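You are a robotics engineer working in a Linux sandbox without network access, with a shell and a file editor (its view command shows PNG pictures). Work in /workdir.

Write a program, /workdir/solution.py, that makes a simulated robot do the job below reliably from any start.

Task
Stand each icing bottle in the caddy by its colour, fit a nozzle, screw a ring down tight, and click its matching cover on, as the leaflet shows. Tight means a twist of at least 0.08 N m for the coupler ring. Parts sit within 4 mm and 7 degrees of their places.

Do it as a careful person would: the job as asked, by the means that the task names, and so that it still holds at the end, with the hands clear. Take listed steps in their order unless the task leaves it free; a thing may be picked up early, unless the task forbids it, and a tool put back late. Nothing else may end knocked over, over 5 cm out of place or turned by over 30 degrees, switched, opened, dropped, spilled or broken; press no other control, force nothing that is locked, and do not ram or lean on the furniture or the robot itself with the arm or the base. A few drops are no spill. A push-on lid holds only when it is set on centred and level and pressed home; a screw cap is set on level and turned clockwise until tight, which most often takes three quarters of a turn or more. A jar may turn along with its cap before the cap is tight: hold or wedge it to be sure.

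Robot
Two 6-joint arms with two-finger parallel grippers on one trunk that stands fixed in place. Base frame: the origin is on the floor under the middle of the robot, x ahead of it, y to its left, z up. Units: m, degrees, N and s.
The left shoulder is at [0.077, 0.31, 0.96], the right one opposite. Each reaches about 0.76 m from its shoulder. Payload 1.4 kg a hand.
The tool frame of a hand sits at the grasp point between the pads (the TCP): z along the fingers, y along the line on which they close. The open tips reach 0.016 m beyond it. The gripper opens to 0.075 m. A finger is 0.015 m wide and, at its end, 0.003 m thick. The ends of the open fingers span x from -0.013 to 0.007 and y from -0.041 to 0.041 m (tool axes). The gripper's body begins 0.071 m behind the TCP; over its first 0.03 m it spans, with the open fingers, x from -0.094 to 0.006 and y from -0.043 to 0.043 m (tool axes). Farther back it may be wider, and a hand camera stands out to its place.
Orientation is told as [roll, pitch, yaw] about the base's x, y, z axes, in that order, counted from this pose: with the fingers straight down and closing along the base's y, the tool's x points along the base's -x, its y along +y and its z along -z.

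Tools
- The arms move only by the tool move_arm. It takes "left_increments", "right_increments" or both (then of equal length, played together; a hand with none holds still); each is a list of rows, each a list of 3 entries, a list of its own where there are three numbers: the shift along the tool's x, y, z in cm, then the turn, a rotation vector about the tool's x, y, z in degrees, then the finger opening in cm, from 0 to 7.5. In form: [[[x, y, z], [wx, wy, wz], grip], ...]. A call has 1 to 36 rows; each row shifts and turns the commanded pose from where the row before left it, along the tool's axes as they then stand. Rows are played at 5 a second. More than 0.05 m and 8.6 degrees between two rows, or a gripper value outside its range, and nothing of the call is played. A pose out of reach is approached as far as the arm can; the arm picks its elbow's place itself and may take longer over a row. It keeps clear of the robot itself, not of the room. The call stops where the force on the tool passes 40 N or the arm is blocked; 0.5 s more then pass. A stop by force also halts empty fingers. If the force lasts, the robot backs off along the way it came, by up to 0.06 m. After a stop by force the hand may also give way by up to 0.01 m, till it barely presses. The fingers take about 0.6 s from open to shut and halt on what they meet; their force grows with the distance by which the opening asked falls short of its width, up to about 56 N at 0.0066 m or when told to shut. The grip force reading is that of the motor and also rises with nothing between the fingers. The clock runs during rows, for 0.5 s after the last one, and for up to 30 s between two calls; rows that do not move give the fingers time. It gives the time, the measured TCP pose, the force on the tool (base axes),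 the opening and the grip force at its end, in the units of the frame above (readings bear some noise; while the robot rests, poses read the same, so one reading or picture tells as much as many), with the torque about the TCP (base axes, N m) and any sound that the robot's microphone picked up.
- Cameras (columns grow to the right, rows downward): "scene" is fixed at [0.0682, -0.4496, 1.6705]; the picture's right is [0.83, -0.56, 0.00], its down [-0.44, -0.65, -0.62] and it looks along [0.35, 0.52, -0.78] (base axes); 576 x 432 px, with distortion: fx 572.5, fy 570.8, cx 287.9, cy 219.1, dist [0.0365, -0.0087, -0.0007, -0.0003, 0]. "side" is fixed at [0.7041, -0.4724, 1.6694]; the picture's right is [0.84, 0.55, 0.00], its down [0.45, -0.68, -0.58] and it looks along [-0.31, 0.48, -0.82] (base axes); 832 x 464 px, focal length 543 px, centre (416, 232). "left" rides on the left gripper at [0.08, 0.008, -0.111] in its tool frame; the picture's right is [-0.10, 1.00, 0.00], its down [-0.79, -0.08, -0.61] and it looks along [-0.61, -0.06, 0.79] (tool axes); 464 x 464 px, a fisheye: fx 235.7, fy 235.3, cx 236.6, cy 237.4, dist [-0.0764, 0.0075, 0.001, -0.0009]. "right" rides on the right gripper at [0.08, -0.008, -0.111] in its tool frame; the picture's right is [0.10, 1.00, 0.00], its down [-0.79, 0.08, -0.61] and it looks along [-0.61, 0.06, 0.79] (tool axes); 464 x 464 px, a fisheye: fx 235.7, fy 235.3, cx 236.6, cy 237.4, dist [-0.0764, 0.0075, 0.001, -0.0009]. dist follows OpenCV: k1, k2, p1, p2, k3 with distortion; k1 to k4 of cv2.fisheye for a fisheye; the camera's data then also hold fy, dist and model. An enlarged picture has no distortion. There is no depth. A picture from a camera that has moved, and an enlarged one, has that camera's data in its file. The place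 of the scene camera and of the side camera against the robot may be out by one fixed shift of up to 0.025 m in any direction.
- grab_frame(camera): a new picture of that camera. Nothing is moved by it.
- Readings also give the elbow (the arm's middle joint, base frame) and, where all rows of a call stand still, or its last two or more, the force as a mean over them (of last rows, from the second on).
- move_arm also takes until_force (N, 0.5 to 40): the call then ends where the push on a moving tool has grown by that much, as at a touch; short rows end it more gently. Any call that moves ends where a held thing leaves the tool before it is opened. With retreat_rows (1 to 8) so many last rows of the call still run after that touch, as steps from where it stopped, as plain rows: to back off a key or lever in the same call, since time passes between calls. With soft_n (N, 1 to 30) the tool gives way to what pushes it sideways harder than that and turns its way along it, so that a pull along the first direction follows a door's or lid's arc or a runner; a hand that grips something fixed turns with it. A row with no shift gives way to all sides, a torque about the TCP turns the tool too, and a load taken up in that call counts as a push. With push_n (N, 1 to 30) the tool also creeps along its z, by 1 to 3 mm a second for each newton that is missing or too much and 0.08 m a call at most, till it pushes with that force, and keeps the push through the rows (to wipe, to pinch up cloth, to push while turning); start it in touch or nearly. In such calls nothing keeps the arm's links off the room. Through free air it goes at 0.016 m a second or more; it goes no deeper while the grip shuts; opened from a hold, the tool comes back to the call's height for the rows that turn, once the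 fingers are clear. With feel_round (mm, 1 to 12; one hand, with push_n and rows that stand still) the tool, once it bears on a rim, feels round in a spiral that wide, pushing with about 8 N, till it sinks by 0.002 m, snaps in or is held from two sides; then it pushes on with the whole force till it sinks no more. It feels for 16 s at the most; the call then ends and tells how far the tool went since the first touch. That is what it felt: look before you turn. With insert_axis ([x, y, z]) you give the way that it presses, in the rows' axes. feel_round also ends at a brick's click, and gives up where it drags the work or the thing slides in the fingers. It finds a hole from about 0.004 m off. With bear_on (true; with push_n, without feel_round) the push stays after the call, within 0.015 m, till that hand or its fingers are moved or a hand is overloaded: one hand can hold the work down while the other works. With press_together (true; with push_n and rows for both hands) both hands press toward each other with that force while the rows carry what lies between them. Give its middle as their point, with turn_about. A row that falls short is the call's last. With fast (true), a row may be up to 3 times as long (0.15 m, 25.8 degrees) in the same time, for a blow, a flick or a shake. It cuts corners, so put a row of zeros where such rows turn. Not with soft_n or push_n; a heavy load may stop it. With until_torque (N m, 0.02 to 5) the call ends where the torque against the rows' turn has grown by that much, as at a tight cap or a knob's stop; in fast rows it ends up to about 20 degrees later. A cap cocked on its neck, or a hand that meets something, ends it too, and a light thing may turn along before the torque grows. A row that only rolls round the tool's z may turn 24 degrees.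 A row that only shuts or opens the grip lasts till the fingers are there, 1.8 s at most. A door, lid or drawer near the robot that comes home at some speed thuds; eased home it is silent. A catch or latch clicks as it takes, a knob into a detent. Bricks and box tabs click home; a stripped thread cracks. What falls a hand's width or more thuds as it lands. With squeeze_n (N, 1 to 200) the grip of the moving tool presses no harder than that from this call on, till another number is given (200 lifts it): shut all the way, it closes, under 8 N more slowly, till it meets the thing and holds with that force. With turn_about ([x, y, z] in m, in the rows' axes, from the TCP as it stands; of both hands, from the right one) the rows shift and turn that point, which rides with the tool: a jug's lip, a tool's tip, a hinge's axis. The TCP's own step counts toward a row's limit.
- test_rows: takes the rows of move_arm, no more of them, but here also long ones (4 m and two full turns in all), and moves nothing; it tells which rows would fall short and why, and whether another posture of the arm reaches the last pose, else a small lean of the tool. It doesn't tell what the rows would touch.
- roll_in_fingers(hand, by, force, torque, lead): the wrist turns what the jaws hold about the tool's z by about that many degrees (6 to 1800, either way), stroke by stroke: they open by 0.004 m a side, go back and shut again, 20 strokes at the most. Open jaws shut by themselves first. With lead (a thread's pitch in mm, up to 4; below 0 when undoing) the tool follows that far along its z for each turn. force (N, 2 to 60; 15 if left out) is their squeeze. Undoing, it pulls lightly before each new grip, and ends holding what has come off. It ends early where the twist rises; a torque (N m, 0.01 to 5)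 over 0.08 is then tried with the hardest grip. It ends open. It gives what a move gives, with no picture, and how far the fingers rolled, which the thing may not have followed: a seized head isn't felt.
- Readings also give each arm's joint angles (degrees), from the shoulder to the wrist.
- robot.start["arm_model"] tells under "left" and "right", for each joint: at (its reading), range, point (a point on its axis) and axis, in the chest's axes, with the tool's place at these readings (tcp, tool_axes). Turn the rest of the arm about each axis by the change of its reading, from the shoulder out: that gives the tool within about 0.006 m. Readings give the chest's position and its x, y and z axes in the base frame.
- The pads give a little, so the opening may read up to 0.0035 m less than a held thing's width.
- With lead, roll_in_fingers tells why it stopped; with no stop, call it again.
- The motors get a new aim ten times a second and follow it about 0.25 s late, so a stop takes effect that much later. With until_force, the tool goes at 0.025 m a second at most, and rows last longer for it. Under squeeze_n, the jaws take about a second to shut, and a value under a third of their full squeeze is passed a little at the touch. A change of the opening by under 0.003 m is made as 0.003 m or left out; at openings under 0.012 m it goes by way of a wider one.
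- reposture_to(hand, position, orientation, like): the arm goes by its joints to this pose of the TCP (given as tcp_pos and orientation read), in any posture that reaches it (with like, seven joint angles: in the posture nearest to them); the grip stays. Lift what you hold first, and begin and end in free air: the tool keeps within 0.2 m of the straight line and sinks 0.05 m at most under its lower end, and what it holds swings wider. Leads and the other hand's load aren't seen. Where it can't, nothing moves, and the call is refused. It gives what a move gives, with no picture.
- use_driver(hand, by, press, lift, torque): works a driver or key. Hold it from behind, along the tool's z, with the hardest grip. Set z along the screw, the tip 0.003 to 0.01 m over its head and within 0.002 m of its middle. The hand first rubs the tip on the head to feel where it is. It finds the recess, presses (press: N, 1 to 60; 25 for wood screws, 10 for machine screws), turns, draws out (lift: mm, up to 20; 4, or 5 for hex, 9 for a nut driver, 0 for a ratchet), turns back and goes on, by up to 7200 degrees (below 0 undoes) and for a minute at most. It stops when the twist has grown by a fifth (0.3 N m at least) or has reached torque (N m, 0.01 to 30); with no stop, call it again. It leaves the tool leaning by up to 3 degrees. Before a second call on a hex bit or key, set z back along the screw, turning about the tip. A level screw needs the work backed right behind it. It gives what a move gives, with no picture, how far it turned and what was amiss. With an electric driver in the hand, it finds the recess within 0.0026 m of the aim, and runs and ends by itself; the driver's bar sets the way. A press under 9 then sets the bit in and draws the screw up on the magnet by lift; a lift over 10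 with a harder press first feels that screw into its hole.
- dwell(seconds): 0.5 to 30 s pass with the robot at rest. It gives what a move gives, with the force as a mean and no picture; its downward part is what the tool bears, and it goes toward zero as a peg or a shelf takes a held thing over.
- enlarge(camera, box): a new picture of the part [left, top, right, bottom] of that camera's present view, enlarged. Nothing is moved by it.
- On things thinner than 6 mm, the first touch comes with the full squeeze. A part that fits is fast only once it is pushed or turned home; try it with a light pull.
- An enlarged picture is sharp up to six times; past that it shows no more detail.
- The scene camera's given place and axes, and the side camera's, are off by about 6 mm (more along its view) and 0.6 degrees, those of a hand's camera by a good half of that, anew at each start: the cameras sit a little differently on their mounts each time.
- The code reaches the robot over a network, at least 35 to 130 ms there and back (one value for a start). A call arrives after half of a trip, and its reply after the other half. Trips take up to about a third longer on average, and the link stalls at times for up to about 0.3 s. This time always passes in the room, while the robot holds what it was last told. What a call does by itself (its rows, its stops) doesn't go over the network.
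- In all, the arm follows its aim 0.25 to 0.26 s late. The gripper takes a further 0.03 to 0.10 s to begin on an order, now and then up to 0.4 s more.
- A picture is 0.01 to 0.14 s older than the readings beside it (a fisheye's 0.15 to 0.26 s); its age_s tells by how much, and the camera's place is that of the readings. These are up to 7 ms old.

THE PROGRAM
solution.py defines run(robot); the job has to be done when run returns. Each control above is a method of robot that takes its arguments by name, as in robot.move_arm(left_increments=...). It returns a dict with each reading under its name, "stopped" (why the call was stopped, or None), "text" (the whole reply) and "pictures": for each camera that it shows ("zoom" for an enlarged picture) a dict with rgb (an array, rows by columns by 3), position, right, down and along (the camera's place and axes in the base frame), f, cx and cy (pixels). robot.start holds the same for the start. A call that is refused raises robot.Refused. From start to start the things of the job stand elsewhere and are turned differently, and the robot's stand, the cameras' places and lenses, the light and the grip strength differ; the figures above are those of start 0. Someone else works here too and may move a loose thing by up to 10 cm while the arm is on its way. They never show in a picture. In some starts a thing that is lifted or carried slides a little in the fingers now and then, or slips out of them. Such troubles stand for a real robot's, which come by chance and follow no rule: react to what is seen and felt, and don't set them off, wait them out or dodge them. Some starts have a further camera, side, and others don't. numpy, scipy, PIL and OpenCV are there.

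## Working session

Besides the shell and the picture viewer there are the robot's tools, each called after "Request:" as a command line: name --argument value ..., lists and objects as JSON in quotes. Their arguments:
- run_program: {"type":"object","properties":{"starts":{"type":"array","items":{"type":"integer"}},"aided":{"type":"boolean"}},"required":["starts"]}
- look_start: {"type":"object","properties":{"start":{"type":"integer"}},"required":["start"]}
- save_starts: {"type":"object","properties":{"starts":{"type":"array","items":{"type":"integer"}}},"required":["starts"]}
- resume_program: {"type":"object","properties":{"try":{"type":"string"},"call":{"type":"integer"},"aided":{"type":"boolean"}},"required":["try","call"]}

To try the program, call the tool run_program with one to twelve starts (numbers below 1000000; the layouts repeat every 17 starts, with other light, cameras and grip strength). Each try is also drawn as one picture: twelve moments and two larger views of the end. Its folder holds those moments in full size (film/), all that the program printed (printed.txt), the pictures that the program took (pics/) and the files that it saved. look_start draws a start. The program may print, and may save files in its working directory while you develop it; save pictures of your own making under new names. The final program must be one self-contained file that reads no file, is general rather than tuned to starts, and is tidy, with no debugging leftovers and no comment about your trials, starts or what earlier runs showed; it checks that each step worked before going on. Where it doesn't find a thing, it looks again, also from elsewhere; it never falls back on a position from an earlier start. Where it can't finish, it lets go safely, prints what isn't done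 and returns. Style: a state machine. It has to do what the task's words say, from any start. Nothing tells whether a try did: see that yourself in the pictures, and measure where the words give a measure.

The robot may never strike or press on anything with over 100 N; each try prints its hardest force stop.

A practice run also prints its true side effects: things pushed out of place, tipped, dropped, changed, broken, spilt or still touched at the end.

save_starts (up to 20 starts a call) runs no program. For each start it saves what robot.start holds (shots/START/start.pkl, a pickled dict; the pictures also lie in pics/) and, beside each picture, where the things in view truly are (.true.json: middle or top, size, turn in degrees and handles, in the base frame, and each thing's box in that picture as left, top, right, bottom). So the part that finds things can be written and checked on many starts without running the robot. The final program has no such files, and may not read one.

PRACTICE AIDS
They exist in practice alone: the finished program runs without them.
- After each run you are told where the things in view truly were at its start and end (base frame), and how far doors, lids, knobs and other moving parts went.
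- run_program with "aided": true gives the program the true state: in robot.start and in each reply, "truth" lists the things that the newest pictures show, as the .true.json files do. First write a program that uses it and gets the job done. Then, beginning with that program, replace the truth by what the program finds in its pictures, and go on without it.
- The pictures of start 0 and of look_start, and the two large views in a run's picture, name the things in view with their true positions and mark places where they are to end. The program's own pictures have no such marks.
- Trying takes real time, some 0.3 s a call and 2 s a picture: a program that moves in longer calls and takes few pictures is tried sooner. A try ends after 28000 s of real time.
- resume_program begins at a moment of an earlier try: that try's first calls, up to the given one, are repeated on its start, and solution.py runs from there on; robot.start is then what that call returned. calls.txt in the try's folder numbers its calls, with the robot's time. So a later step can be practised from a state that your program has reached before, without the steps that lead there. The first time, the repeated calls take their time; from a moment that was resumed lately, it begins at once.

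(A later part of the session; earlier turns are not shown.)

```bash
cd /workdir && cat src/a_base.py src/b_vision.py
```

```text
"""Fits four icing bottles: each into its caddy hole, then a nozzle, a tight ring and its own cover.

The hand cameras find every thing by fitting its outline to the picture. One Kalman filter keeps the things'
poses together with the arms' errors, a planner picks arm and grasp for each move, and the state machine in
Job does the leaflet's steps in order, checking each by sight, grip width, force, torque or sound.
"""
from collections import Counter, defaultdict

import cv2
import numpy as np
from scipy.spatial.transform import Rotation

MM = 1e-3
DEG = np.pi / 180
UP = np.array([0.0, 0.0, 1.0])
TABLE_Z = 0.740
TRAY_Z = 0.744
WORK_AREA = np.array([[0.08, -0.62], [0.84, 0.68]])
FINGERS_DOWN = np.diag([-1.0, 1.0, -1.0])
PINCH = np.array([-1, 0, 12]) * MM      # where the pads meet a part, in the tool frame


# ---------------------------------------------------------------- geometry

def rot(vector):
    return cv2.Rodrigues(np.asarray(vector, float))[0]


def rotvec(matrix):
    return Rotation.from_matrix(matrix).as_rotvec()


def unit(v):
    v = np.asarray(v, float)
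    return v / (np.linalg.norm(v, axis=-1, keepdims=True) + 1e-12)


def skew(v):
    return np.array([[0, -v[2], v[1]], [v[2], 0, -v[0]], [-v[1], v[0], 0]])


def mesh(*ranges):
    return np.stack(np.meshgrid(*ranges, indexing="ij"), -1).reshape(-1, len(ranges))


def evenly(count, most):
    """At most so many indices, spread evenly over count."""
    return np.linspace(0, count - 1, min(count, most)).astype(int)


def in_work_area(points):
    return ((points[..., :2] > WORK_AREA[0]) & (points[..., :2] < WORK_AREA[1])).all(-1)


def wrap(angle):
    return (angle + np.pi) % (2 * np.pi) - np.pi


def heading(v):
    return np.arctan2(v[1], v[0])


def flat(angle):
    return np.array([np.cos(angle), np.sin(angle), 0.0])


def angle_between(a, b):
    return np.arctan2(np.linalg.norm(np.cross(a, b)), a @ b)


def turn_onto(a, b):
    """The smallest rotation that takes direction a to direction b."""
    return rot(unit(np.cross(a, b)) * angle_between(a, b))


def attitude(yaw, tilt):
    """Tool axes with a level closing line and the fingers leaning out towards yaw."""
    return rot([0, 0, yaw]) @ rot([0, -tilt, 0]) @ FINGERS_DOWN


class Pose:
    """A rigid placement: origin p and axes R."""

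    def __init__(self, p=(0, 0, 0), R=None):
        self.p = np.array(p, float)
        self.R = np.eye(3) if R is None else np.array(R, float)

    def __matmul__(self, other):
        return Pose(self.p + self.R @ other.p, self.R @ other.R)

    def inverse(self):
        return Pose(-self.R.T @ self.p, self.R.T)

    def apply(self, points):
        return np.asarray(points) @ self.R.T + self.p

    def local(self, points):
        return (np.asarray(points) - self.p) @ self.R

    def shifted(self, shift):
        return Pose(self.p + shift, self.R)

    def nudged(self, twist):
        """Shifted by twist[:3] and turned about its own origin by twist[3:]."""
        return Pose(self.p + twist[:3], rot(twist[3:]) @ self.R)

    def turned(self, vector, centre):
        turn = rot(vector)
        return Pose(centre + turn @ (self.p - centre), turn @ self.R)

    def twist_to(self, other):
        return np.r_[other.p - self.p, rotvec(other.R @ self.R.T)]

    @property
    def axis(self):
        return self.R[:, 2]


def hand_at(pinch, axes):
    return Pose(pinch - axes @ PINCH, axes)


def squared(hold):
    """The same hold, with the round part spun so that its y lies along the closing line."""
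    x = unit(np.cross([0, 1, 0], hold.axis))
    return Pose(hold.p, np.c_[x, np.cross(hold.axis, x), hold.axis])


def twist_map(origin, point, axes=np.eye(3)):
    """Maps a twist about origin, given in those axes, to a base-axes twist about point."""
    return np.block([[axes, -skew(point - origin) @ axes], [np.zeros((3, 3)), axes]])


class Chain:
    """One arm's kinematics, from the robot's own arm model."""

    JOINTS = [0, 1, 3, 4, 5, 6]
    LINK_MASS = np.array([0.1, 1.5, 1.0, 0.45, 0.4, 0.6])
    MOTOR_GIVE = 1 / np.array([240, 240, 240, 21, 15, 15])          # radians for each N m; the readings show it
    LINK_GIVE = 1 / np.array([820, 820, 1150, 190, 190, 190])       # the same past the motors, where they do not

    def __init__(self, model, chest):
        pick = self.JOINTS
        self.points = np.array(model["point"])[pick] + chest
        self.axes = unit(np.array(model["axis"])[pick])
        self.zero = np.array(model["at"])[pick] * DEG
        self.low, self.high = np.array(model["range"])[pick].T * DEG
        self.tool = Pose(np.array(model["tcp"]) + chest,
                         Rotation.from_matrix(np.array(model["tool_axes"]).T).as_matrix())
        self.base = self.points[0]

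    def forward(self, q):
        """The tool's pose, and each joint's point and axis."""
        R, t = np.eye(3), np.zeros(3)
        points, axes = np.empty((6, 3)), np.empty((6, 3))
        for i in range(6):
            points[i], axes[i] = R @ self.points[i] + t, R @ self.axes[i]
            R = R @ rot(self.axes[i] * (q[i] - self.zero[i]))
            t = points[i] - R @ self.points[i]
        return Pose(t, R) @ self.tool, points, axes

    def solve(self, goal, q):
        """Joint angles near q that give this pose, or None."""
        q = np.array(q, float)
        for _ in range(25):
            tool, points, axes = self.forward(q)
            miss = tool.twist_to(goal)
            if np.abs(miss).max() < 2e-5:
                return q
            J = np.vstack([np.cross(axes, tool.p - points).T, axes.T])
            step = J.T @ np.linalg.solve(J @ J.T + 1e-5 * np.eye(6), miss)
            q += step * min(1.0, 0.5 / np.abs(step).max())
            q[2] = max(q[2], 16 * DEG)
        return None

    def margin(self, q):
        """How far the posture is from a joint's end or a stretched elbow."""
        return min((q - self.low).min(), (self.high - q).min(), q[2] - 26 * DEG)

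    def jacobian(self, q, point):
        _, points, axes = self.forward(q)
        return np.vstack([np.cross(axes, point - points).T, axes.T])

    def pressing(self, q, force):
        """The angles to ask for, so that the soft joints stand at q and press straight down at the pinch."""
        return q - force * self.levers(q)[2] * (self.MOTOR_GIVE + self.LINK_GIVE)

    def flex(self, q, force):
        """How far the pinch lies from its reading while it presses down."""
        levers = self.levers(q)
        return levers @ (force * levers[2] * self.LINK_GIVE)

    def levers(self, q):
        return self.jacobian(q, self.forward(q)[0].apply(PINCH))[:3]

    def weight_torque(self, q):
        tool, points, axes = self.forward(q)
        middles = (points + np.vstack([points[1:], tool.p])) / 2
        weights = -9.81 * self.LINK_MASS[:, None] * UP
        return np.array([axes[i] @ np.cross(middles[i:] - points[i], weights[i:]).sum(0) for i in range(6)])


# ---------------------------------------------------------------- pictures

PINK, YELLOW, GREEN, BLUE, PALE, WOOD, OTHER = range(7)
COLOUR_NAMES = ("pink", "yellow", "green", "blue")


def colour_classes(rgb):
    hue, richness, level = np.moveaxis(cv2.cvtColor(rgb / 255, cv2.COLOR_RGB2HSV), -1, 0)
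    return np.select([level < 0.06,
                      ((hue > 315) | (hue < 14)) & (richness > 0.28),
                      (hue > 38) & (hue < 65) & (richness > 0.62),
                      (hue >= 65) & (hue < 150) & (richness > 0.35),
                      (hue > 185) & (hue < 245) & (richness > 0.27),
                      richness < 0.35,
                      (hue >= 14) & (hue < 42)],
                     [OTHER, PINK, YELLOW, GREEN, BLUE, PALE, WOOD], OTHER)


class Picture:
    """One picture with its lens; points are given in the camera's own axes."""

    def __init__(self, data):
        self.rgb = data["rgb"]
        self.size = np.array(self.rgb.shape[1::-1])
        self.focal = np.array([data["f"], data.get("fy", data["f"])], float)
        self.centre = np.array([data["cx"], data["cy"]], float) - 0.5
        self.lens = data.get("model")
        self.dist = np.array(data.get("dist", np.zeros(5)), float)
        axes = np.array([data["right"], data["down"], data["along"]], float).T
        self.given = Pose(data["position"], Rotation.from_matrix(axes).as_matrix())
        self.soft = cv2.GaussianBlur(self.rgb.astype(np.float32), (0, 0), 0.7 if self.lens else 1.0)
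        self.classes = colour_classes(self.soft)

    def project(self, points):
        xy, z, k = points[..., :2], points[..., 2:], self.dist
        if self.lens == "fisheye":
            r = np.linalg.norm(xy, axis=-1, keepdims=True) + 1e-12
            a = np.minimum(np.arctan2(r, z), 1.5)
            u = xy / r * a * (1 + a**2 * (k[0] + a**2 * (k[1] + a**2 * (k[2] + a**2 * k[3]))))
        else:
            u = xy / np.maximum(z, 1e-3)
            r2 = np.minimum((u * u).sum(-1, keepdims=True), 2.0)
            u = u * (1 + r2 * (k[0] + r2 * k[1]))
        return u * self.focal + self.centre

    def rays(self, pixels):
        u = (np.asarray(pixels, float) - self.centre) / self.focal
        seen = np.linalg.norm(u, axis=-1, keepdims=True) + 1e-12
        a, k = seen, self.dist
        for _ in range(8):
            a = seen / (1 + a**2 * (k[0] + a**2 * k[1]))
        if self.lens == "fisheye":
            return np.concatenate([u / seen * np.sin(a), np.cos(a)], -1)
        return unit(np.concatenate([u / seen * a, np.ones_like(a)], -1))

    def shows(self, pixels, border=3):
        inside = ((pixels > border) & (pixels < self.size - 1 - border)).all(-1)
        if self.lens == "fisheye":
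            inside &= np.linalg.norm(pixels - self.centre, axis=-1) < self.size[0] / 2 - border
        return inside

    def sample(self, pixels):
        grid = np.asarray(pixels, np.float32).reshape(len(pixels), -1, 2)
        out = cv2.remap(self.soft, grid[..., 0], grid[..., 1], cv2.INTER_CUBIC, borderMode=cv2.BORDER_REPLICATE)
        return out.reshape(np.shape(pixels)[:-1] + (3,))

    def class_at(self, pixels):
        column, row = np.moveaxis(np.clip(np.rint(pixels), 0, self.size - 1).astype(int), -1, 0)
        return np.where(self.shows(pixels), self.classes[row, column], OTHER)


# ---------------------------------------------------------------- shapes

ANY, LIGHT, DARK, TINT = range(4)     # what marks an edge; LIGHT and DARK tell of its inner side


class Edges:
    """Points on a shape's visible edges, each with a tangent, a step to the inner side and a cue."""

    def __init__(self, points, tangents, inward, cues):
        self.points, self.tangents, self.inward, self.cues = points, tangents, inward, cues

    @staticmethod
    def join(parts):
        return Edges(*(np.concatenate([getattr(e, name) for e in parts])
                       for name in ("points", "tangents", "inward", "cues")))

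    @staticmethod
    def circle(centre, radius, cue, gap):
        a = np.linspace(0, 2 * np.pi, max(16, int(2 * np.pi * radius / gap)), endpoint=False)
        out = np.c_[np.cos(a), np.sin(a), 0 * a]
        return Edges(centre + radius * out, np.cross(UP, out), -out, np.full(len(a), cue))

    @staticmethod
    def line(a, b, inward, cue, gap):
        a, b = np.asarray(a, float), np.asarray(b, float)
        n = max(2, int(np.linalg.norm(b - a) / gap))
        share = (np.arange(n)[:, None] + 0.5) / n
        return Edges(a + share * (b - a), np.tile(unit(b - a), (n, 1)), np.tile(inward, (n, 1)), np.full(n, cue))

    def only(self, keep):
        return Edges(self.points[keep], self.tangents[keep], self.inward[keep], self.cues[keep])


class Lathe:
    """A round part about its z axis, with its foot at the origin. All figures are in mm.

    outline and bore are (radius, height) pairs; rims are (radius, height, cue) creases or colour
    borders; walls are (radius, height, radius, height, cue) stretches that show as silhouettes;
    skin is the height at which its own colour shows; finest is the largest pixel at which it can be told;
    least is the share of its edge points that a picture has to bear out.
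    """

    STEPS = np.r_[np.arange(1, 12), np.arange(12, 110, 2)] * MM

    def __init__(self, name, outline, rims, walls, skin, finest, least, bore=None):
        self.name, self.skin, self.finest, self.least = name, skin * MM, finest * MM, least
        self.outline = np.array(outline) * MM
        self.bore = None if bore is None else np.array(bore) * MM
        self.rims = [(r * MM, z * MM, cue) for r, z, cue in rims]
        self.walls = [(*(np.array(wall[:4]) * MM), wall[4]) for wall in walls]
        self.radius, self.height = self.outline.max(0)
        self.middle = UP * self.height / 2
        self.span = np.hypot(self.radius, self.height / 2)

    def hides(self, points, eye, grow):
        """Which points the part hides from the eye."""
        sight = unit(eye - points)
        ahead = np.maximum(((self.middle - points) * sight).sum(1) - self.span, 0)
        near = np.linalg.norm(np.cross(self.middle - points, sight), axis=1) < self.span + abs(grow)
        way = points[near, None] + sight[near, None] * (ahead[near, None] + self.STEPS)[..., None]
        r, z = np.hypot(way[..., 0], way[..., 1]), way[..., 2]
        solid = (z > -grow) & (z < self.height + grow) & (r < self.radius_at(z) + grow)
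        if self.bore is not None:
            solid &= r > np.interp(z, *self.bore.T[::-1]) - grow
        hidden = np.zeros(len(points), bool)
        hidden[near] = solid.any(1)
        return hidden

    def leaning(self, lean):
        """Its pose where it touches the ground over the origin, with its top leaning towards +x."""
        return Pose(UP * (self.outline @ [abs(np.sin(lean)), -np.cos(lean)]).max(), rot([0, lean, 0]))

    def radius_at(self, height):
        return np.interp(height, *self.outline.T[::-1])

    def distance(self, points):
        r, z = np.hypot(points[..., 0], points[..., 1]), points[..., 2]
        heights = np.linspace(0, self.height, 25)
        out = np.maximum(r[..., None] - self.radius_at(heights), 0)
        return np.hypot(out, np.maximum(np.abs(z[..., None] - heights) - self.height / 48, 0)).min(-1)

    def skin_points(self, feet, axis, eye, aside=0.0):
        """Where parts standing on these feet show their own colour to the eye."""
        core = feet + self.skin * axis
        across = unit(np.cross(axis, eye - core))
        return core + self.radius_at(self.skin) * (np.cos(aside) * np.cross(across, axis) + np.sin(aside) * across)

    def edges(self, eye, gap):
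        parts = [Edges.circle(UP * z, r, cue, gap) for r, z, cue in self.rims]
        for r0, z0, r1, z1, cue in self.walls:
            cosine = (r0 + (r0 - r1) / (z1 - z0) * (z0 - eye[2])) / (np.hypot(*eye[:2]) + 1e-9)
            if abs(cosine) < 0.97:
                for side in (1, -1):
                    out = flat(heading(eye) + side * np.arccos(cosine))
                    parts.append(Edges.line(out * r0 + UP * z0, out * r1 + UP * z1, -out, cue, gap))
< truncated lines 369-457 >
...      self.half = opening / 2

    def hides(self, points, eye, grow):
        hidden = box_hides(points, eye, np.array([[1, 0, 0], [-1, 0, 0], [0, 1, 0], [0, -1, 0], [0, 0, 1.0]]),
                           np.array([10, 95, 28, 28, -56]) * MM + [grow, grow, self.half, self.half, grow])
        for side in (1, -1):
            normals = np.array([[1, 0, 0], [0, 0, 1], [0, -side, 0], [0, side, 0.33], [-1, 0, 0.97]])
            offsets = np.array([6.5 * MM, 16 * MM, -self.half, self.half + 7.5 * MM, 19.5 * MM])
            hidden |= box_hides(points, eye, normals, offsets + grow)
        return hidden

    def edges(self, eye, gap):
        parts = []
        for side in (1, -1):
            for corners, inward in ((self.OUTER, [0, -side, 0]), (self.INNER, [1, 0, 0])):
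                corners = corners * [1, side, 1] + [0, side * self.half, 0]
                parts += [Edges.line(a, b, inward, ANY, gap) for a, b in zip(corners, corners[1:])]
        return Edges.join(parts)


BOTTLE = Lathe(
    "bottle", skin=30, finest=2.4, least=0.6,
    outline=[(19, 0), (19, 64), (17.5, 66.7), (10.5, 71.5), (10.5, 84), (7.4, 84.1), (5.6, 94)],
    rims=[(19, 57, TINT), (4.5, 94, TINT), (18.7, 0.6, ANY)],
    walls=[(19, 3, 19, 55, ANY)])
NOZZLE = Lathe(
    "nozzle", skin=14, finest=0.9, least=0.42,
    outline=[(10, 0), (10, 1), (8.5, 1.1), (8.5, 11.5), (2.9, 32)],
    rims=[(10, 1, ANY), (8.55, 1.2, DARK), (2.9, 32, LIGHT), (2.1, 32, DARK)],
    walls=[(8.5, 2, 8.5, 11, ANY), (7.7, 14.4, 3.1, 31, ANY)])
RING = Lathe(
    "ring", skin=9, finest=1.0, least=0.6,
    outline=[(14.5, 0), (14.5, 14.5), (13.8, 14.6), (13.8, 16)],
    bore=[(12, 0), (12, 14), (9.1, 14.1), (9.1, 16)],
    rims=[(9.1, 16, ANY), (14.45, 0, ANY), (13.8, 16, ANY)],
    walls=[(14.55, 1, 14.55, 14, ANY)])
COVER = Lathe(
    "cover", skin=11, finest=1.0, least=0.55,
    outline=[(8.5, 0), (8.5, 17.5), (7.8, 19.2), (6, 20)],
    rims=[(8.45, 0, TINT), (7.9, 19.1, TINT)],
    walls=[(8.5, 1, 8.5, 17, TINT)])
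CADDY, LEAFLET, PLATE = Caddy(), Leaflet(), Plate()


# ---------------------------------------------------------------- fitting shapes to pictures

def edge_strength(step, colour, cues):
    """How well a colour step towards the inner side fits each cue, relative to the brightness there."""
    level = np.linalg.norm(colour, axis=-1) + 25
    light = (step * unit(colour)).sum(-1)
    tint = np.sqrt(np.maximum((step * step).sum(-1) - light**2, 0))
    cues = cues.reshape((-1,) + (1,) * (light.ndim - 1))
    light = np.select([cues == LIGHT, cues == DARK, cues == TINT],
                      [np.maximum(light, 0), np.maximum(-light, 0), 0.3 * np.abs(light)], np.abs(light))
    return np.hypot(light, tint * np.where((cues == LIGHT) | (cues == DARK), light > 0, 2.5)) / level


class View:
    """A picture together with its camera's pose and the solids that may block the sight."""

    def __init__(self, picture, camera, blockers=()):
        self.picture, self.camera, self.blockers = picture, camera, blockers

    def project(self, points):
        return self.picture.project(self.camera.local(points))

    def pixel_size(self, point):
        local = self.camera.local(point)
        slant = 1.0 if self.picture.lens else max(unit(local)[2], 0.5) ** 1.5
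        return slant * np.linalg.norm(local) / self.picture.focal[0]

    def clear(self, points):
        """Which points lie in the picture with nothing before them."""
        keep = self.picture.shows(self.project(points))
        grow = 0.6 * MM + 1.5 * self.pixel_size(points.mean(0))
        for shape, pose in self.blockers:
            if keep.any():
                keep[keep] = ~shape.hides(pose.local(points[keep]), pose.local(self.camera.p), grow)
        return keep

    def outline(self, shape, pose, spacing=3.0, depth=1.0):
        """Visible edge points with their pixels, inward normals and cues, and the share not hidden.

        What is hidden is judged as if the shape stood that many times as far from the camera.
        """
        gap = max(spacing * self.pixel_size(pose.apply(shape.middle)), 0.5 * MM)
        edges = shape.edges(pose.local(self.camera.p), gap)
        keep = self.clear(self.camera.p + depth * (pose.apply(edges.points) - self.camera.p))
        edges = edges.only(keep)
        points = pose.apply(edges.points)
        pixels = self.project(points)
        along = unit(self.project(points + 1e-4 * edges.tangents @ pose.R.T) - pixels)
        normals = along[:, ::-1] * [-1, 1]
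        inner = self.project(points + 1e-4 * edges.inward @ pose.R.T) - pixels
        normals *= np.where((inner * normals).sum(1) < 0, -1, 1)[:, None]
        return points, pixels, normals, edges.cues, keep.mean()

    def nearest_edges(self, pixels, normals, cues, reach):
        """The distance along each normal to the likeliest edge, and that edge's strength."""
        steps = np.arange(-reach - 1, reach + 1.01, 0.5)
        line = pixels[:, None] + normals[:, None] * steps[:, None]
        side = normals[:, None, ::-1] * [-1, 1]
        colours = sum(self.picture.sample(line + k * side) for k in (-1, 0, 1)) / 3
        change = colours[:, 2:] - colours[:, :-2]
        strength = edge_strength(change, (colours[:, 2:] + colours[:, :-2]) / 2, cues)
        peak = (strength[:, 1:-1] >= strength[:, 2:]) & (strength[:, 1:-1] > strength[:, :-2])
        appeal = np.where(peak, np.sqrt(strength[:, 1:-1]), 0) * np.exp(-0.7 * (steps[2:-2] / reach) ** 2)
        rows, best = np.arange(len(pixels)), appeal.argmax(1) + 1
        found = np.where(appeal.max(1) > 0, strength[rows, best], 0)
        size = np.linalg.norm(change, axis=2)
        best = np.clip(best + np.stack([size[rows, best + k] for k in (-1, 0, 1)]).argmax(0) - 1, 1, len(steps) - 4)
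        a, b, c = (size[rows, best + k] for k in (-1, 0, 1))
        fine = np.clip(0.5 * (a - c) / np.minimum(a - 2 * b + c, -1e-6), -1, 1)
        return steps[best + 1] + 0.5 * fine, found

    def contrast(self, places, normals, cues, step):
        """How well an outline matches the picture; places holds, for each edge point, a row of pixels."""
        across = normals[:, None] * max(0.7, step * 0.6)
        inner, outer = self.picture.sample(places + across), self.picture.sample(places - across)
        strength = edge_strength(inner - outer, (inner + outer) / 2, cues)
        return (self.picture.shows(places) * strength / (strength + 0.12)).mean(0)

    def match(self, shape, pose, shifts, step):
        """How well the shape matches the picture at each of these shifts from the pose."""
        points, _, normals, cues, share = self.outline(shape, pose)
        if len(points) < 12 or share < 0.35:
            return np.zeros(len(shifts))
        keep = evenly(len(points), 60)
        return self.contrast(self.project(points[keep, None] + shifts), normals[keep], cues[keep], step)

    def hits(self, pixels, height):
        """Where the rays through these pixels meet that level, as far as that is in the work area."""
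        rays = self.picture.rays(pixels[self.picture.shows(pixels)]) @ self.camera.R.T
        points = self.camera.p + rays * (height - self.camera.p[2]) / np.minimum(rays[:, 2:], -1e-3)
        return points[in_work_area(points)]

    def class_at(self, points):
        return self.picture.class_at(self.project(points))

    def colour_of(self, shape, pose):
        """The colour class that most of the part's skin shows, or None if there is no such class."""
        points = shape.skin_points(pose.p, pose.axis, self.camera.p, np.linspace(-0.9, 0.9, 9)[:, None])
        if shape is BOTTLE and unit(self.camera.p - pose.p) @ pose.axis > np.cos(28 * DEG):
            points = pose.apply(Edges.circle(UP * shape.height, 2 * MM, ANY, MM).points)
        counts = np.bincount(self.class_at(points[self.clear(points)]), minlength=OTHER + 1)
        return int(counts.argmax()) if counts.max() >= max(2, 0.6 * counts.sum()) else None

    def rough_twist(self, shape, pose, spread):
        """The likeliest twist that slides the shape's outline onto its best match in the picture."""
        points, pixels, normals, cues, _ = self.outline(shape, pose)
        if len(points) < 12:
            return np.zeros(6)
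        anchor = points.mean(0)
        lens = self.slopes(anchor[None])[0] @ twist_map(pose.apply(shape.middle), anchor)[:3]
        doubt = lens @ spread @ lens.T + np.eye(2)
        reach = min(3.5 * np.sqrt(np.linalg.eigvalsh(doubt)[-1]), 90.0)
        step = max(1.0, reach / 30)
        shifts, keep = mesh(*[np.arange(-reach, reach + 1e-6, step)] * 2), evenly(len(points), 160)
        match = self.contrast(pixels[keep, None] + shifts, normals[keep], cues[keep], step)
        shift = shifts[np.argmax(match - 0.004 * ((shifts @ np.linalg.inv(doubt)) * shifts).sum(1))]
        return spread @ lens.T @ np.linalg.solve(doubt, shift)

    def fit(self, shape, pose, spread, guess=None):
        """Fits the shape's pose to the picture, given the covariance of the twist about its middle."""
        centre = pose.apply(shape.middle)
        start, to_foot = Pose(centre, pose.R), Pose(-shape.middle)
        twist = start.twist_to(guess @ Pose(shape.middle)) if guess else self.rough_twist(shape, pose, spread)
        scale = 1.0 if self.picture.lens else max(1.3, 0.4 * MM / self.pixel_size(centre))
        for reach in np.array([4, 3.5, 3, 2, 2, 1.5]) * scale:
            now = start.nudged(twist)
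            depth = np.linalg.norm(centre - self.camera.p) / np.linalg.norm(now.p - self.camera.p)
            points, pixels, normals, cues, share = self.outline(shape, now @ to_foot, depth=depth)
            if len(points) < 12:
                return None
            misses, strength = self.nearest_edges(pixels, normals, cues, reach)
            pull = np.einsum("ni,nij->nj", normals, self.slopes(points))
            J = np.c_[pull, np.cross(points - now.p, pull)]
            wanted = misses + J @ twist
            trust = np.clip((strength - 0.012) / 0.04, 0, 1) / (0.6 * scale) ** 2
            for _ in range(4):
                left = wanted - J @ twist
                weights = trust / (1 + (left / (0.3 * reach)) ** 2) ** 2
                info, evidence = J.T @ (J * weights[:, None]), J.T @ (weights * wanted)
                twist = spread @ np.linalg.solve(np.eye(6) + info @ spread, evidence)
        agree = (np.abs(wanted - J @ twist) < 0.6 * scale) & (strength > 0.025)
        return Fit(start.nudged(twist) @ to_foot, info, evidence, agree.mean(), share)

    def slopes(self, points):
        """Pixels moved per metre that the points move along each base axis."""
        pixels = self.project(points)
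        return np.stack([(self.project(points + 1e-5 * e) - pixels) / 1e-5 for e in np.eye(3)], -1)


class Fit:
    """A fitted pose and what the picture tells of its twist.

    share is how much of the outline is in sight, and quality how much of that the picture bears out.
    """

    def __init__(self, pose, info, evidence, quality, share):
        self.pose, self.info, self.evidence, self.quality, self.share = pose, info, evidence, quality, share


# ---------------------------------------------------------------- finding things

def best_apart(found, gap, count):
    """The best of these (score, pose, middle) finds whose middles lie apart."""
    kept = []
    for score, pose, middle in sorted(found, key=lambda find: -find[0]):
        if score > 0.2 and len(kept) < count and all(np.linalg.norm(middle - m) > gap for _, m in kept):
            kept.append((pose, middle))
    return [pose for pose, _ in kept]


def sweep_part(view, shape, stances, classes):
    """Likely poses of a part that rests in one of these stances (poses over the origin)."""
    step = 1.4 if view.picture.lens else 2.5
    pixels = mesh(*[np.arange(0, size, step) for size in view.picture.size])
    found = []
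    for stance in stances:
        middle = stance.apply(shape.middle)
        feet = view.hits(pixels, middle[2]) - middle + stance.p
        feet = feet[np.isin(view.class_at(shape.skin_points(feet, stance.axis, view.camera.p)), classes)]
        tiles, tile_of = np.unique(np.rint(feet[:, :2] / 0.04) @ [1000, 1], return_inverse=True)
        for tile in range(len(tiles)):
            some = feet[tile_of == tile]
            centre = some.mean(0)
            if len(some) > 3 and view.pixel_size(centre) < max(shape.finest, 1.8 * MM):
                scores = view.match(shape, Pose(centre, stance.R), some - centre, step)
                pose = Pose(some[scores.argmax()], stance.R)
                found.append((scores.max(), pose, pose.apply(shape.middle)))
    return best_apart(found, shape.radius, 14)


def sweep_slide(view, shape, pose, tool):
    """The likeliest pose of a held part that has slid down between the pads, and perhaps swung."""
    closing, pinch = tool.R[:, 1], tool.apply(PINCH)
    shifts = mesh(np.arange(-4, 4.1) * MM, np.arange(0, 0.3 * shape.height, MM)) @ [np.cross(closing, UP), -UP]
    found = []
    for swing in np.arange(-12, 13, 6) * DEG:
        swung = pose.turned(swing * closing, pinch)
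        scores = view.match(shape, swung, shifts, 2.5)
        found.append((scores.max(), swung.shifted(shifts[scores.argmax()])))
    return max(found, key=lambda find: find[0])[1]


def sweep_caddy(view):
    """Likely poses of the caddy, from the colours of its tags."""
    pixels = mesh(*[np.arange(0, size, 2.0) for size in view.picture.size])
    spots = view.hits(pixels, TABLE_Z + CADDY.HEIGHT)
    classes = view.class_at(spots)
    tinted = [spots[classes == colour] for colour in range(4)]
    tinted = [some[evenly(len(some), 1200)] for some in tinted]
    found = []
    for yaw in np.arange(0, 360, 3) * DEG:
        R = rot(yaw * UP)
        tags = CADDY.TAGS @ R.T
        feet = np.vstack([some - tag for some, tag in zip(tinted, tags)])
        feet = feet[(view.class_at(feet[:, None] + tags) == np.arange(4)).sum(1) >= 3]
        tiles, tile_of = np.unique(np.rint(feet[:, :2] / 0.06) @ [1000, 1], return_inverse=True)
        for tile in range(len(tiles)):
            centre = feet[tile_of == tile].mean(0)
            shifts = mesh(np.arange(-24, 25, 2), np.arange(-20, 21, 2), [0]) * MM @ R.T
            scores = view.match(CADDY, Pose(centre, R), shifts, 2.5)
            found.append((scores.max(), Pose(centre + shifts[scores.argmax()], R), centre + tags[0]))
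    return best_apart(found, 0.02, 4)


def sweep_leaflet(view, caddy):
    """Likely poses of the leaflet, which stands behind the caddy."""
    centre = caddy.p + [0.12, 0.04, 0]
    shifts = mesh(np.arange(-90, 110, 4), np.arange(-160, 160, 4), [0]) * MM
    found = []
    for yaw in np.arange(-12, 12.1, 1.5) * DEG:
        scores = view.match(LEAFLET, Pose(centre, rot(yaw * UP)), shifts, 3)
        pose = Pose(centre + shifts[scores.argmax()], rot(yaw * UP))
        found.append((scores.max(), pose, pose.p))
    return best_apart(found, 0.01, 2)
```

View /workdir/view/m.png

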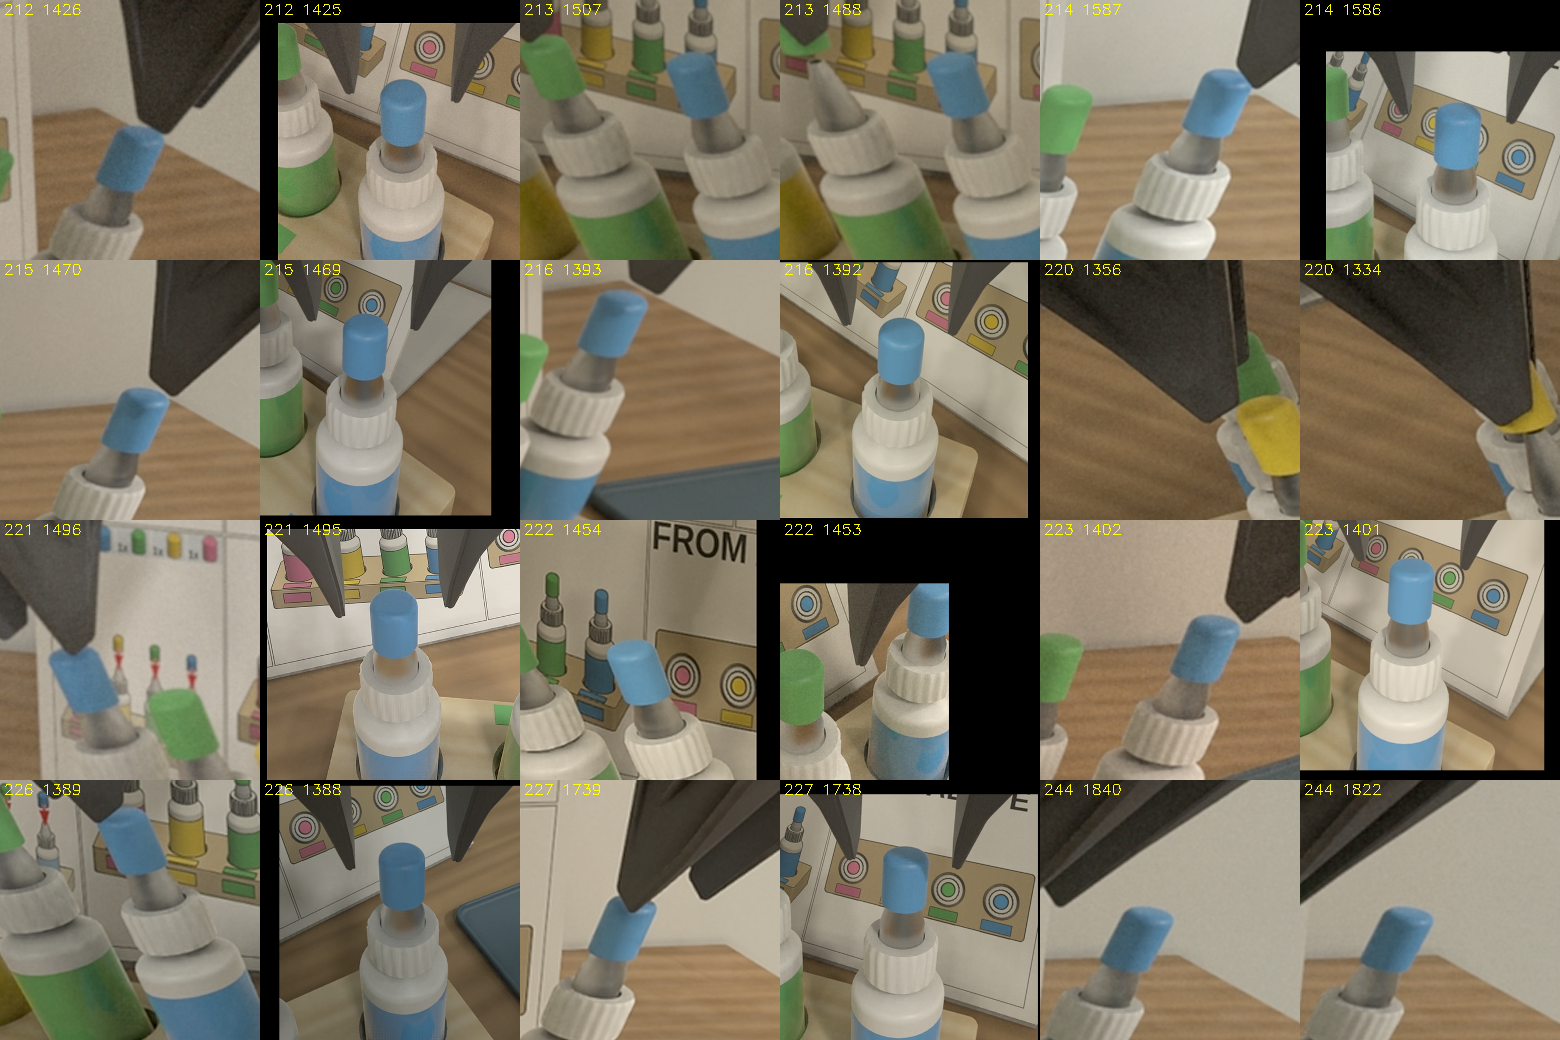

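```bash
cd /workdir && cat src/c_filter.py src/d_arm.py
```

```text
# ---------------------------------------------------------------- what is known of the arms and things

def sigmas(across, up, lean, spin):
    """Standard deviations of a twist, from mm and degrees."""
    return np.array([across * MM, across * MM, up * MM, lean * DEG, lean * DEG, spin * DEG])


class Belief:
    """One Kalman filter over the arms' errors and the poses of the things."""

    def __init__(self):
        self.x, self.P = np.zeros(0), np.zeros((0, 0))

    def add(self, doubt):
        where = slice(len(self.x), len(self.x) + len(doubt))
        self.x, self.P = np.pad(self.x, (0, len(doubt))), np.pad(self.P, (0, len(doubt)))
        self.loosen(where, np.diag(doubt))
        return where

    def loosen(self, where, root, keep=1.0):
        """Keeps that share of what is known of these states and adds the covariance root @ root.T."""
        self.x[where] *= keep
        self.P[where, :] *= np.reshape(keep, (-1, 1))
        self.P[:, where] *= keep
        self.P[where, where] += root @ root.T

    def redefine(self, where, H):
        """Lets these states stand for the errors that H draws from the whole state."""
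        change = np.eye(len(self.x))
        change[where] = H
        self.x[where], self.P = 0, change @ self.P @ change.T

    def blank(self):
        return np.zeros((6, len(self.x)))

    def update(self, H, fit, floor):
        gain = self.P @ H.T @ np.linalg.inv(np.eye(6) + fit.info @ (H @ self.P @ H.T + floor))
        self.x += gain @ fit.evidence
        self.P -= gain @ fit.info @ H @ self.P
        self.P = (self.P + self.P.T) / 2


class Thing:
    """A thing with an estimated pose, relative to its holder (an arm or another thing) if it has one."""

    def __init__(self, belief, shape, colour=None):
        self.belief, self.shape, self.colour = belief, shape, colour
        self.where = belief.add(np.zeros(6))
        self.anchor = self.holder = self.last_place = None
        self.fast = False

    def __str__(self):
        return self.shape.name if self.colour is None else f"{COLOUR_NAMES[self.colour]} {self.shape.name}"

    @property
    def known(self):
        return self.anchor is not None and (not isinstance(self.holder, Thing) or self.holder.known)

    @property
    def in_hand(self):
        return self.holder is not None and not isinstance(self.holder, Thing)

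    @property
    def own(self):
        return self.anchor.nudged(self.belief.x[self.where])

    @property
    def pose(self):
        return self.holder.pose @ self.own if self.holder else self.own

    @property
    def middle(self):
        return self.pose.apply(self.shape.middle)

    def root(self, doubt):
        """A square root of the covariance for that doubt; a thing in the hand pivots about the pinch."""
        return twist_map(PINCH, self.anchor.p, self.anchor.R) * doubt if self.in_hand else np.diag(doubt)

    def put(self, own, doubt, holder=None):
        self.anchor, self.holder = own, holder
        self.belief.loosen(self.where, self.root(doubt), keep=0.0)

    def loosen(self, doubt):
        self.belief.loosen(self.where, self.root(doubt))

    def grip(self, arm, doubt):
        """The closing pads centre the thing between them and square it; what else is known of it stays."""
        pose, tool = self.pose, arm.pose
        apart = self.sensitivity(pose.p) - arm.sensitivity(pose.p)
        self.belief.redefine(self.where, twist_map(pose.p, pose.p, tool.R.T) @ apart)
        hold = tool.inverse() @ pose
        self.anchor, self.holder = squared(Pose(hold.p * [1, 0, 1], turn_onto(UP, hold.axis * [1, 0, 1]))), arm
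        self.belief.loosen(self.where, self.root(doubt), keep=np.array([1, 0, 1, 0, 1, 0]))

    def lose(self):
        self.last_place = self.pose.p
        self.anchor = self.holder = None
        self.fast = False

    def sensitivity(self, point):
        """How the state moves the thing, as a twist about that point."""
        H = self.holder.sensitivity(point) if self.holder else self.belief.blank()
        H[:, self.where] = twist_map(self.pose.p, point, self.holder.pose.R if self.holder else np.eye(3))
        return H


class Calibration:
    """Where one arm's tool and camera truly are, for given readings."""

    STRAY = sigmas(0.6, 0.6, 0.25, 0.25)

    def __init__(self, belief, chain, mount):
        self.belief, self.chain, self.mount = belief, chain, mount
        self.stand = belief.add(sigmas(6, 6, 1.0, 1.0))
        self.offsets = belief.add(np.array([1.0, 1.0, 1.0, 2.5, 2.0, 2.0]) * DEG)
        self.sag = belief.add(np.array([0.001, 0.1, 0.15, 1.0, 1.0, 0.001]) * DEG)
        self.seat = belief.add(sigmas(2.4, 2.4, 0.35, 0.35))
        belief.loosen(self.seat, np.r_[4 * MM * mount.axis, 0, 0, 0][:, None])
        self.stray = belief.add(self.STRAY)

    def moved(self, change):
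        """What the model does not explain is forgotten as the posture changes."""
        keep = np.exp(-np.linalg.norm(change) / 0.8 - 0.01)
        self.belief.loosen(self.stray, np.diag(self.STRAY) * np.sqrt(1 - keep**2), keep)

    def bend(self, q):
        return self.belief.x[self.offsets] + self.belief.x[self.sag] * self.chain.weight_torque(q)

    def true(self, read, q):
        x, chain = self.belief.x, self.chain
        tool = chain.forward(q + self.bend(q))[0] @ chain.forward(q)[0].inverse() @ read
        return tool.turned(x[self.stand][3:], chain.base).shifted(x[self.stand][:3]).nudged(x[self.stray])

    def posture(self, goal, q):
        """The joint readings, near q, at which the tool is truly at the goal; None if there are none."""
        x = self.belief.x
        plain = goal.nudged(-x[self.stray]).shifted(-x[self.stand][:3]).turned(-x[self.stand][3:], self.chain.base)
        bent = self.chain.solve(plain, q)
        return None if bent is None else bent - self.bend(bent - x[self.offsets])

    def camera(self, tool):
        return tool @ self.mount.nudged(self.belief.x[self.seat])

    def sensitivity(self, tool, q, point):
        H, J = self.belief.blank(), self.chain.jacobian(q, point)
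        H[:, self.stand] = twist_map(self.chain.base, point)
        H[:, self.offsets] = J
        H[:, self.sag] = J * self.chain.weight_torque(q)
        H[:, self.stray] = twist_map(tool.p, point)
        return H


# ---------------------------------------------------------------- one arm

class Trouble(Exception):
    """A step did not work; the state machine decides what to do about it."""


class Link:
    """The robot, its latest readings and what it has heard."""

    def __init__(self, robot):
        self.robot, self.state = robot, robot.start
        self.arms, self.heard, self.settled = [], "", True

    def call(self, control, **arguments):
        try:
            reply = getattr(self.robot, control)(**arguments)
        except self.robot.Refused as refusal:
            raise Trouble(f"{control} was refused: {refusal}")
        self.heard += str(reply.get("heard", ""))
        self.settled = control != "move_arm"
        if "left_tcp_pos" in reply:
            self.state = reply
            for arm in self.arms:
                arm.refresh()
        return reply


class Arm:
    """Moves one hand to true poses and looks through its camera.

    Rows are steps of a commanded pose that cannot be read, so the arm keeps its own reckoning of it. In free
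    air that reckoning is drawn towards the reading, which also makes up for what the soft joints leave over.
    """

    CATCH_UP = 0.5

    def __init__(self, link, belief, side):
        self.link, self.side = link, side
        start = link.state
        self.chain = Chain(start["arm_model"][side], np.array(start["chest position"]))
        self.sign = np.sign(self.chain.base[1])
        self.lens = Picture(start["pictures"][side])
        self.q = self.joints()
        self.command = self.read = self.reading()
        self.grip = min(self.opening, 0.075)
        self.model = Calibration(belief, self.chain, self.read.inverse() @ self.lens.given)
        link.arms.append(self)

    def value(self, name):
        return np.array(self.link.state[f"{self.side}_{name}"], float)

    def joints(self):
        return self.value("joint angles")[Chain.JOINTS] * DEG

    def reading(self):
        turn = Rotation.from_euler("xyz", self.value("orientation"), degrees=True).as_matrix()
        return Pose(self.value("tcp_pos"), turn @ FINGERS_DOWN)

    def refresh(self):
        self.model.moved(self.joints() - self.q)
        self.q, self.read = self.joints(), self.reading()

    @property
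    def opening(self):
        return float(self.value("opening"))

    @property
    def pose(self):
        return self.model.true(self.read, self.q)

    @property
    def camera(self):
        return self.model.camera(self.pose)

    def sensitivity(self, point):
        return self.model.sensitivity(self.pose, self.q, point)

    def camera_sensitivity(self, point):
        H = self.sensitivity(point)
        H[:, self.model.seat] = twist_map(self.camera.p, point, self.pose.R)
        return H

    def bearing(self, point):
        return heading(point - self.chain.base)

    def range(self, point):
        return np.linalg.norm((point - self.chain.base)[:2])

    def posture(self, goal):
        seed = np.r_[self.q[0] + wrap(self.bearing(goal.p) - self.bearing(self.read.p)) / self.chain.axes[0, 2],
                     np.array([30, 90, 50, 90, 0]) * DEG]
        return self.model.posture(goal, seed)

    def margin(self, goal, push=0):
        """How far that pose is within reach, as an angle; the hand has to stay off the robot's posts and trunk."""
        lens = goal.apply(self.model.mount.p)
        outward = (lens - self.chain.base) @ flat(self.bearing(goal.p))
        by_trunk = goal.p[0] < 0.17 and self.sign * goal.p[1] < 0.28
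        if outward < (0.16 if lens[2] < 0.89 else 0.085) or by_trunk or self.range(goal.p) > 0.72:
            return -1.0
        q = self.posture(goal)
        if q is None:
            return -1.0
        return min(self.chain.margin(q), self.chain.margin(self.chain.pressing(q, push)) + 2 * DEG if push else 1.0)

    def readings_for(self, goals):
        """The readings at which the tool is truly at these poses."""
        now, *postures = (self.posture(goal) for goal in [self.pose, *goals])
        if any(q is None for q in postures):
            raise Trouble(f"a pose is out of the {self.side} arm's reach")
        misread = self.chain.forward(self.q if now is None else now)[0].inverse() @ self.read
        return [self.chain.forward(q)[0] @ misread for q in postures]

    def rows(self, path, step, turn):
        """Rows that take the commanded pose along a path."""
        rows, here = [], self.command
        for goal in path:
            twist = here.twist_to(goal)
            count = int(max(np.linalg.norm(twist[:3]) / step, np.linalg.norm(twist[3:]) / turn)) + 1
            for _ in range(count):
                rows.append([(here.R.T @ twist[:3] / count * 100).tolist(),
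                             (here.R.T @ twist[3:] / count / DEG).tolist(), self.grip * 100])
                here = here.nudged(twist / count)
        return rows

    def play(self, path, step=0.035, turn=8 * DEG, rest=0, **options):
        """Takes the commanded pose along a path. Returns why that was cut short, or None."""
        rows = self.rows(path, step, turn) + [[[0, 0, 0], [0, 0, 0], self.grip * 100]] * rest
        for first in range(0, len(rows), 36):
            reply = self.link.call("move_arm", **{f"{self.side}_increments": rows[first:first + 36]}, **options)
            if reply["stopped"] or "out of reach" in reply["text"]:
                self.command = self.read
                return reply["stopped"] or "out of reach"
        self.command = path[-1] if path else self.command
        return None

    def follow(self, path, **pace):
        """Takes the commanded pose along a path that has to be run to its end."""
        stop = self.play(path, **pace)
        if stop:
            raise Trouble(f"the {self.side} arm stopped: {stop}")

    @property
    def blocked(self):
        """Whether something holds the hand up."""
        return (self.read.p - self.command.p)[2] > 2.2 * MM and self.value("force")[2] > 5.0

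    def go(self, *goals, **pace):
        """Moves through true poses. Returns False if something holds the hand up at the end."""
        self.follow(self.readings_for(goals), **pace)
        if self.blocked:
            return False
        self.command = self.command.nudged(self.CATCH_UP * self.command.twist_to(self.read))
        return True

    def pressing(self, read, force):
        """The command at which the hand, standing at that reading, presses straight down."""
        q = self.chain.solve(read, self.q)
        if q is None:
            raise Trouble(f"a pose is out of the {self.side} arm's reach")
        return self.chain.forward(self.chain.pressing(q, force))[0]

    def creep(self, rest):
        """How far the pressing hand has truly gone sideways from where it stood at that reading."""
        flex = self.chain.flex(self.q, max(self.value("force")[2], 0))
        return (self.read.apply(PINCH) + flex - rest.apply(PINCH)) * [1, 1, 0]

    def set_grip(self, opening, **options):
        self.grip = opening
        self.play([], rest=2, **options)

    def photograph(self, point=None, radius=None):
        """A whole picture, or an enlarged one of a ball round that point. Pictures lag, so the arms rest first."""
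        if not self.link.settled:
            self.link.call("dwell", seconds=0.5)
        if point is None:
            data = self.link.call("grab_frame", camera=self.side)["pictures"][self.side]
        else:
            local = self.camera.local(point)
            half = np.clip(radius / np.linalg.norm(local) * self.lens.focal[0], 36, 110)
            middle = np.clip(self.lens.project(local), half, self.lens.size - half)
            box = [int(v) for v in np.r_[middle - half, middle + half]]
            data = self.link.call("enlarge", camera=self.side, box=box)["pictures"]["zoom"]
        picture = Picture(data)
        self.read = picture.given @ self.model.mount.inverse()
        return picture
```

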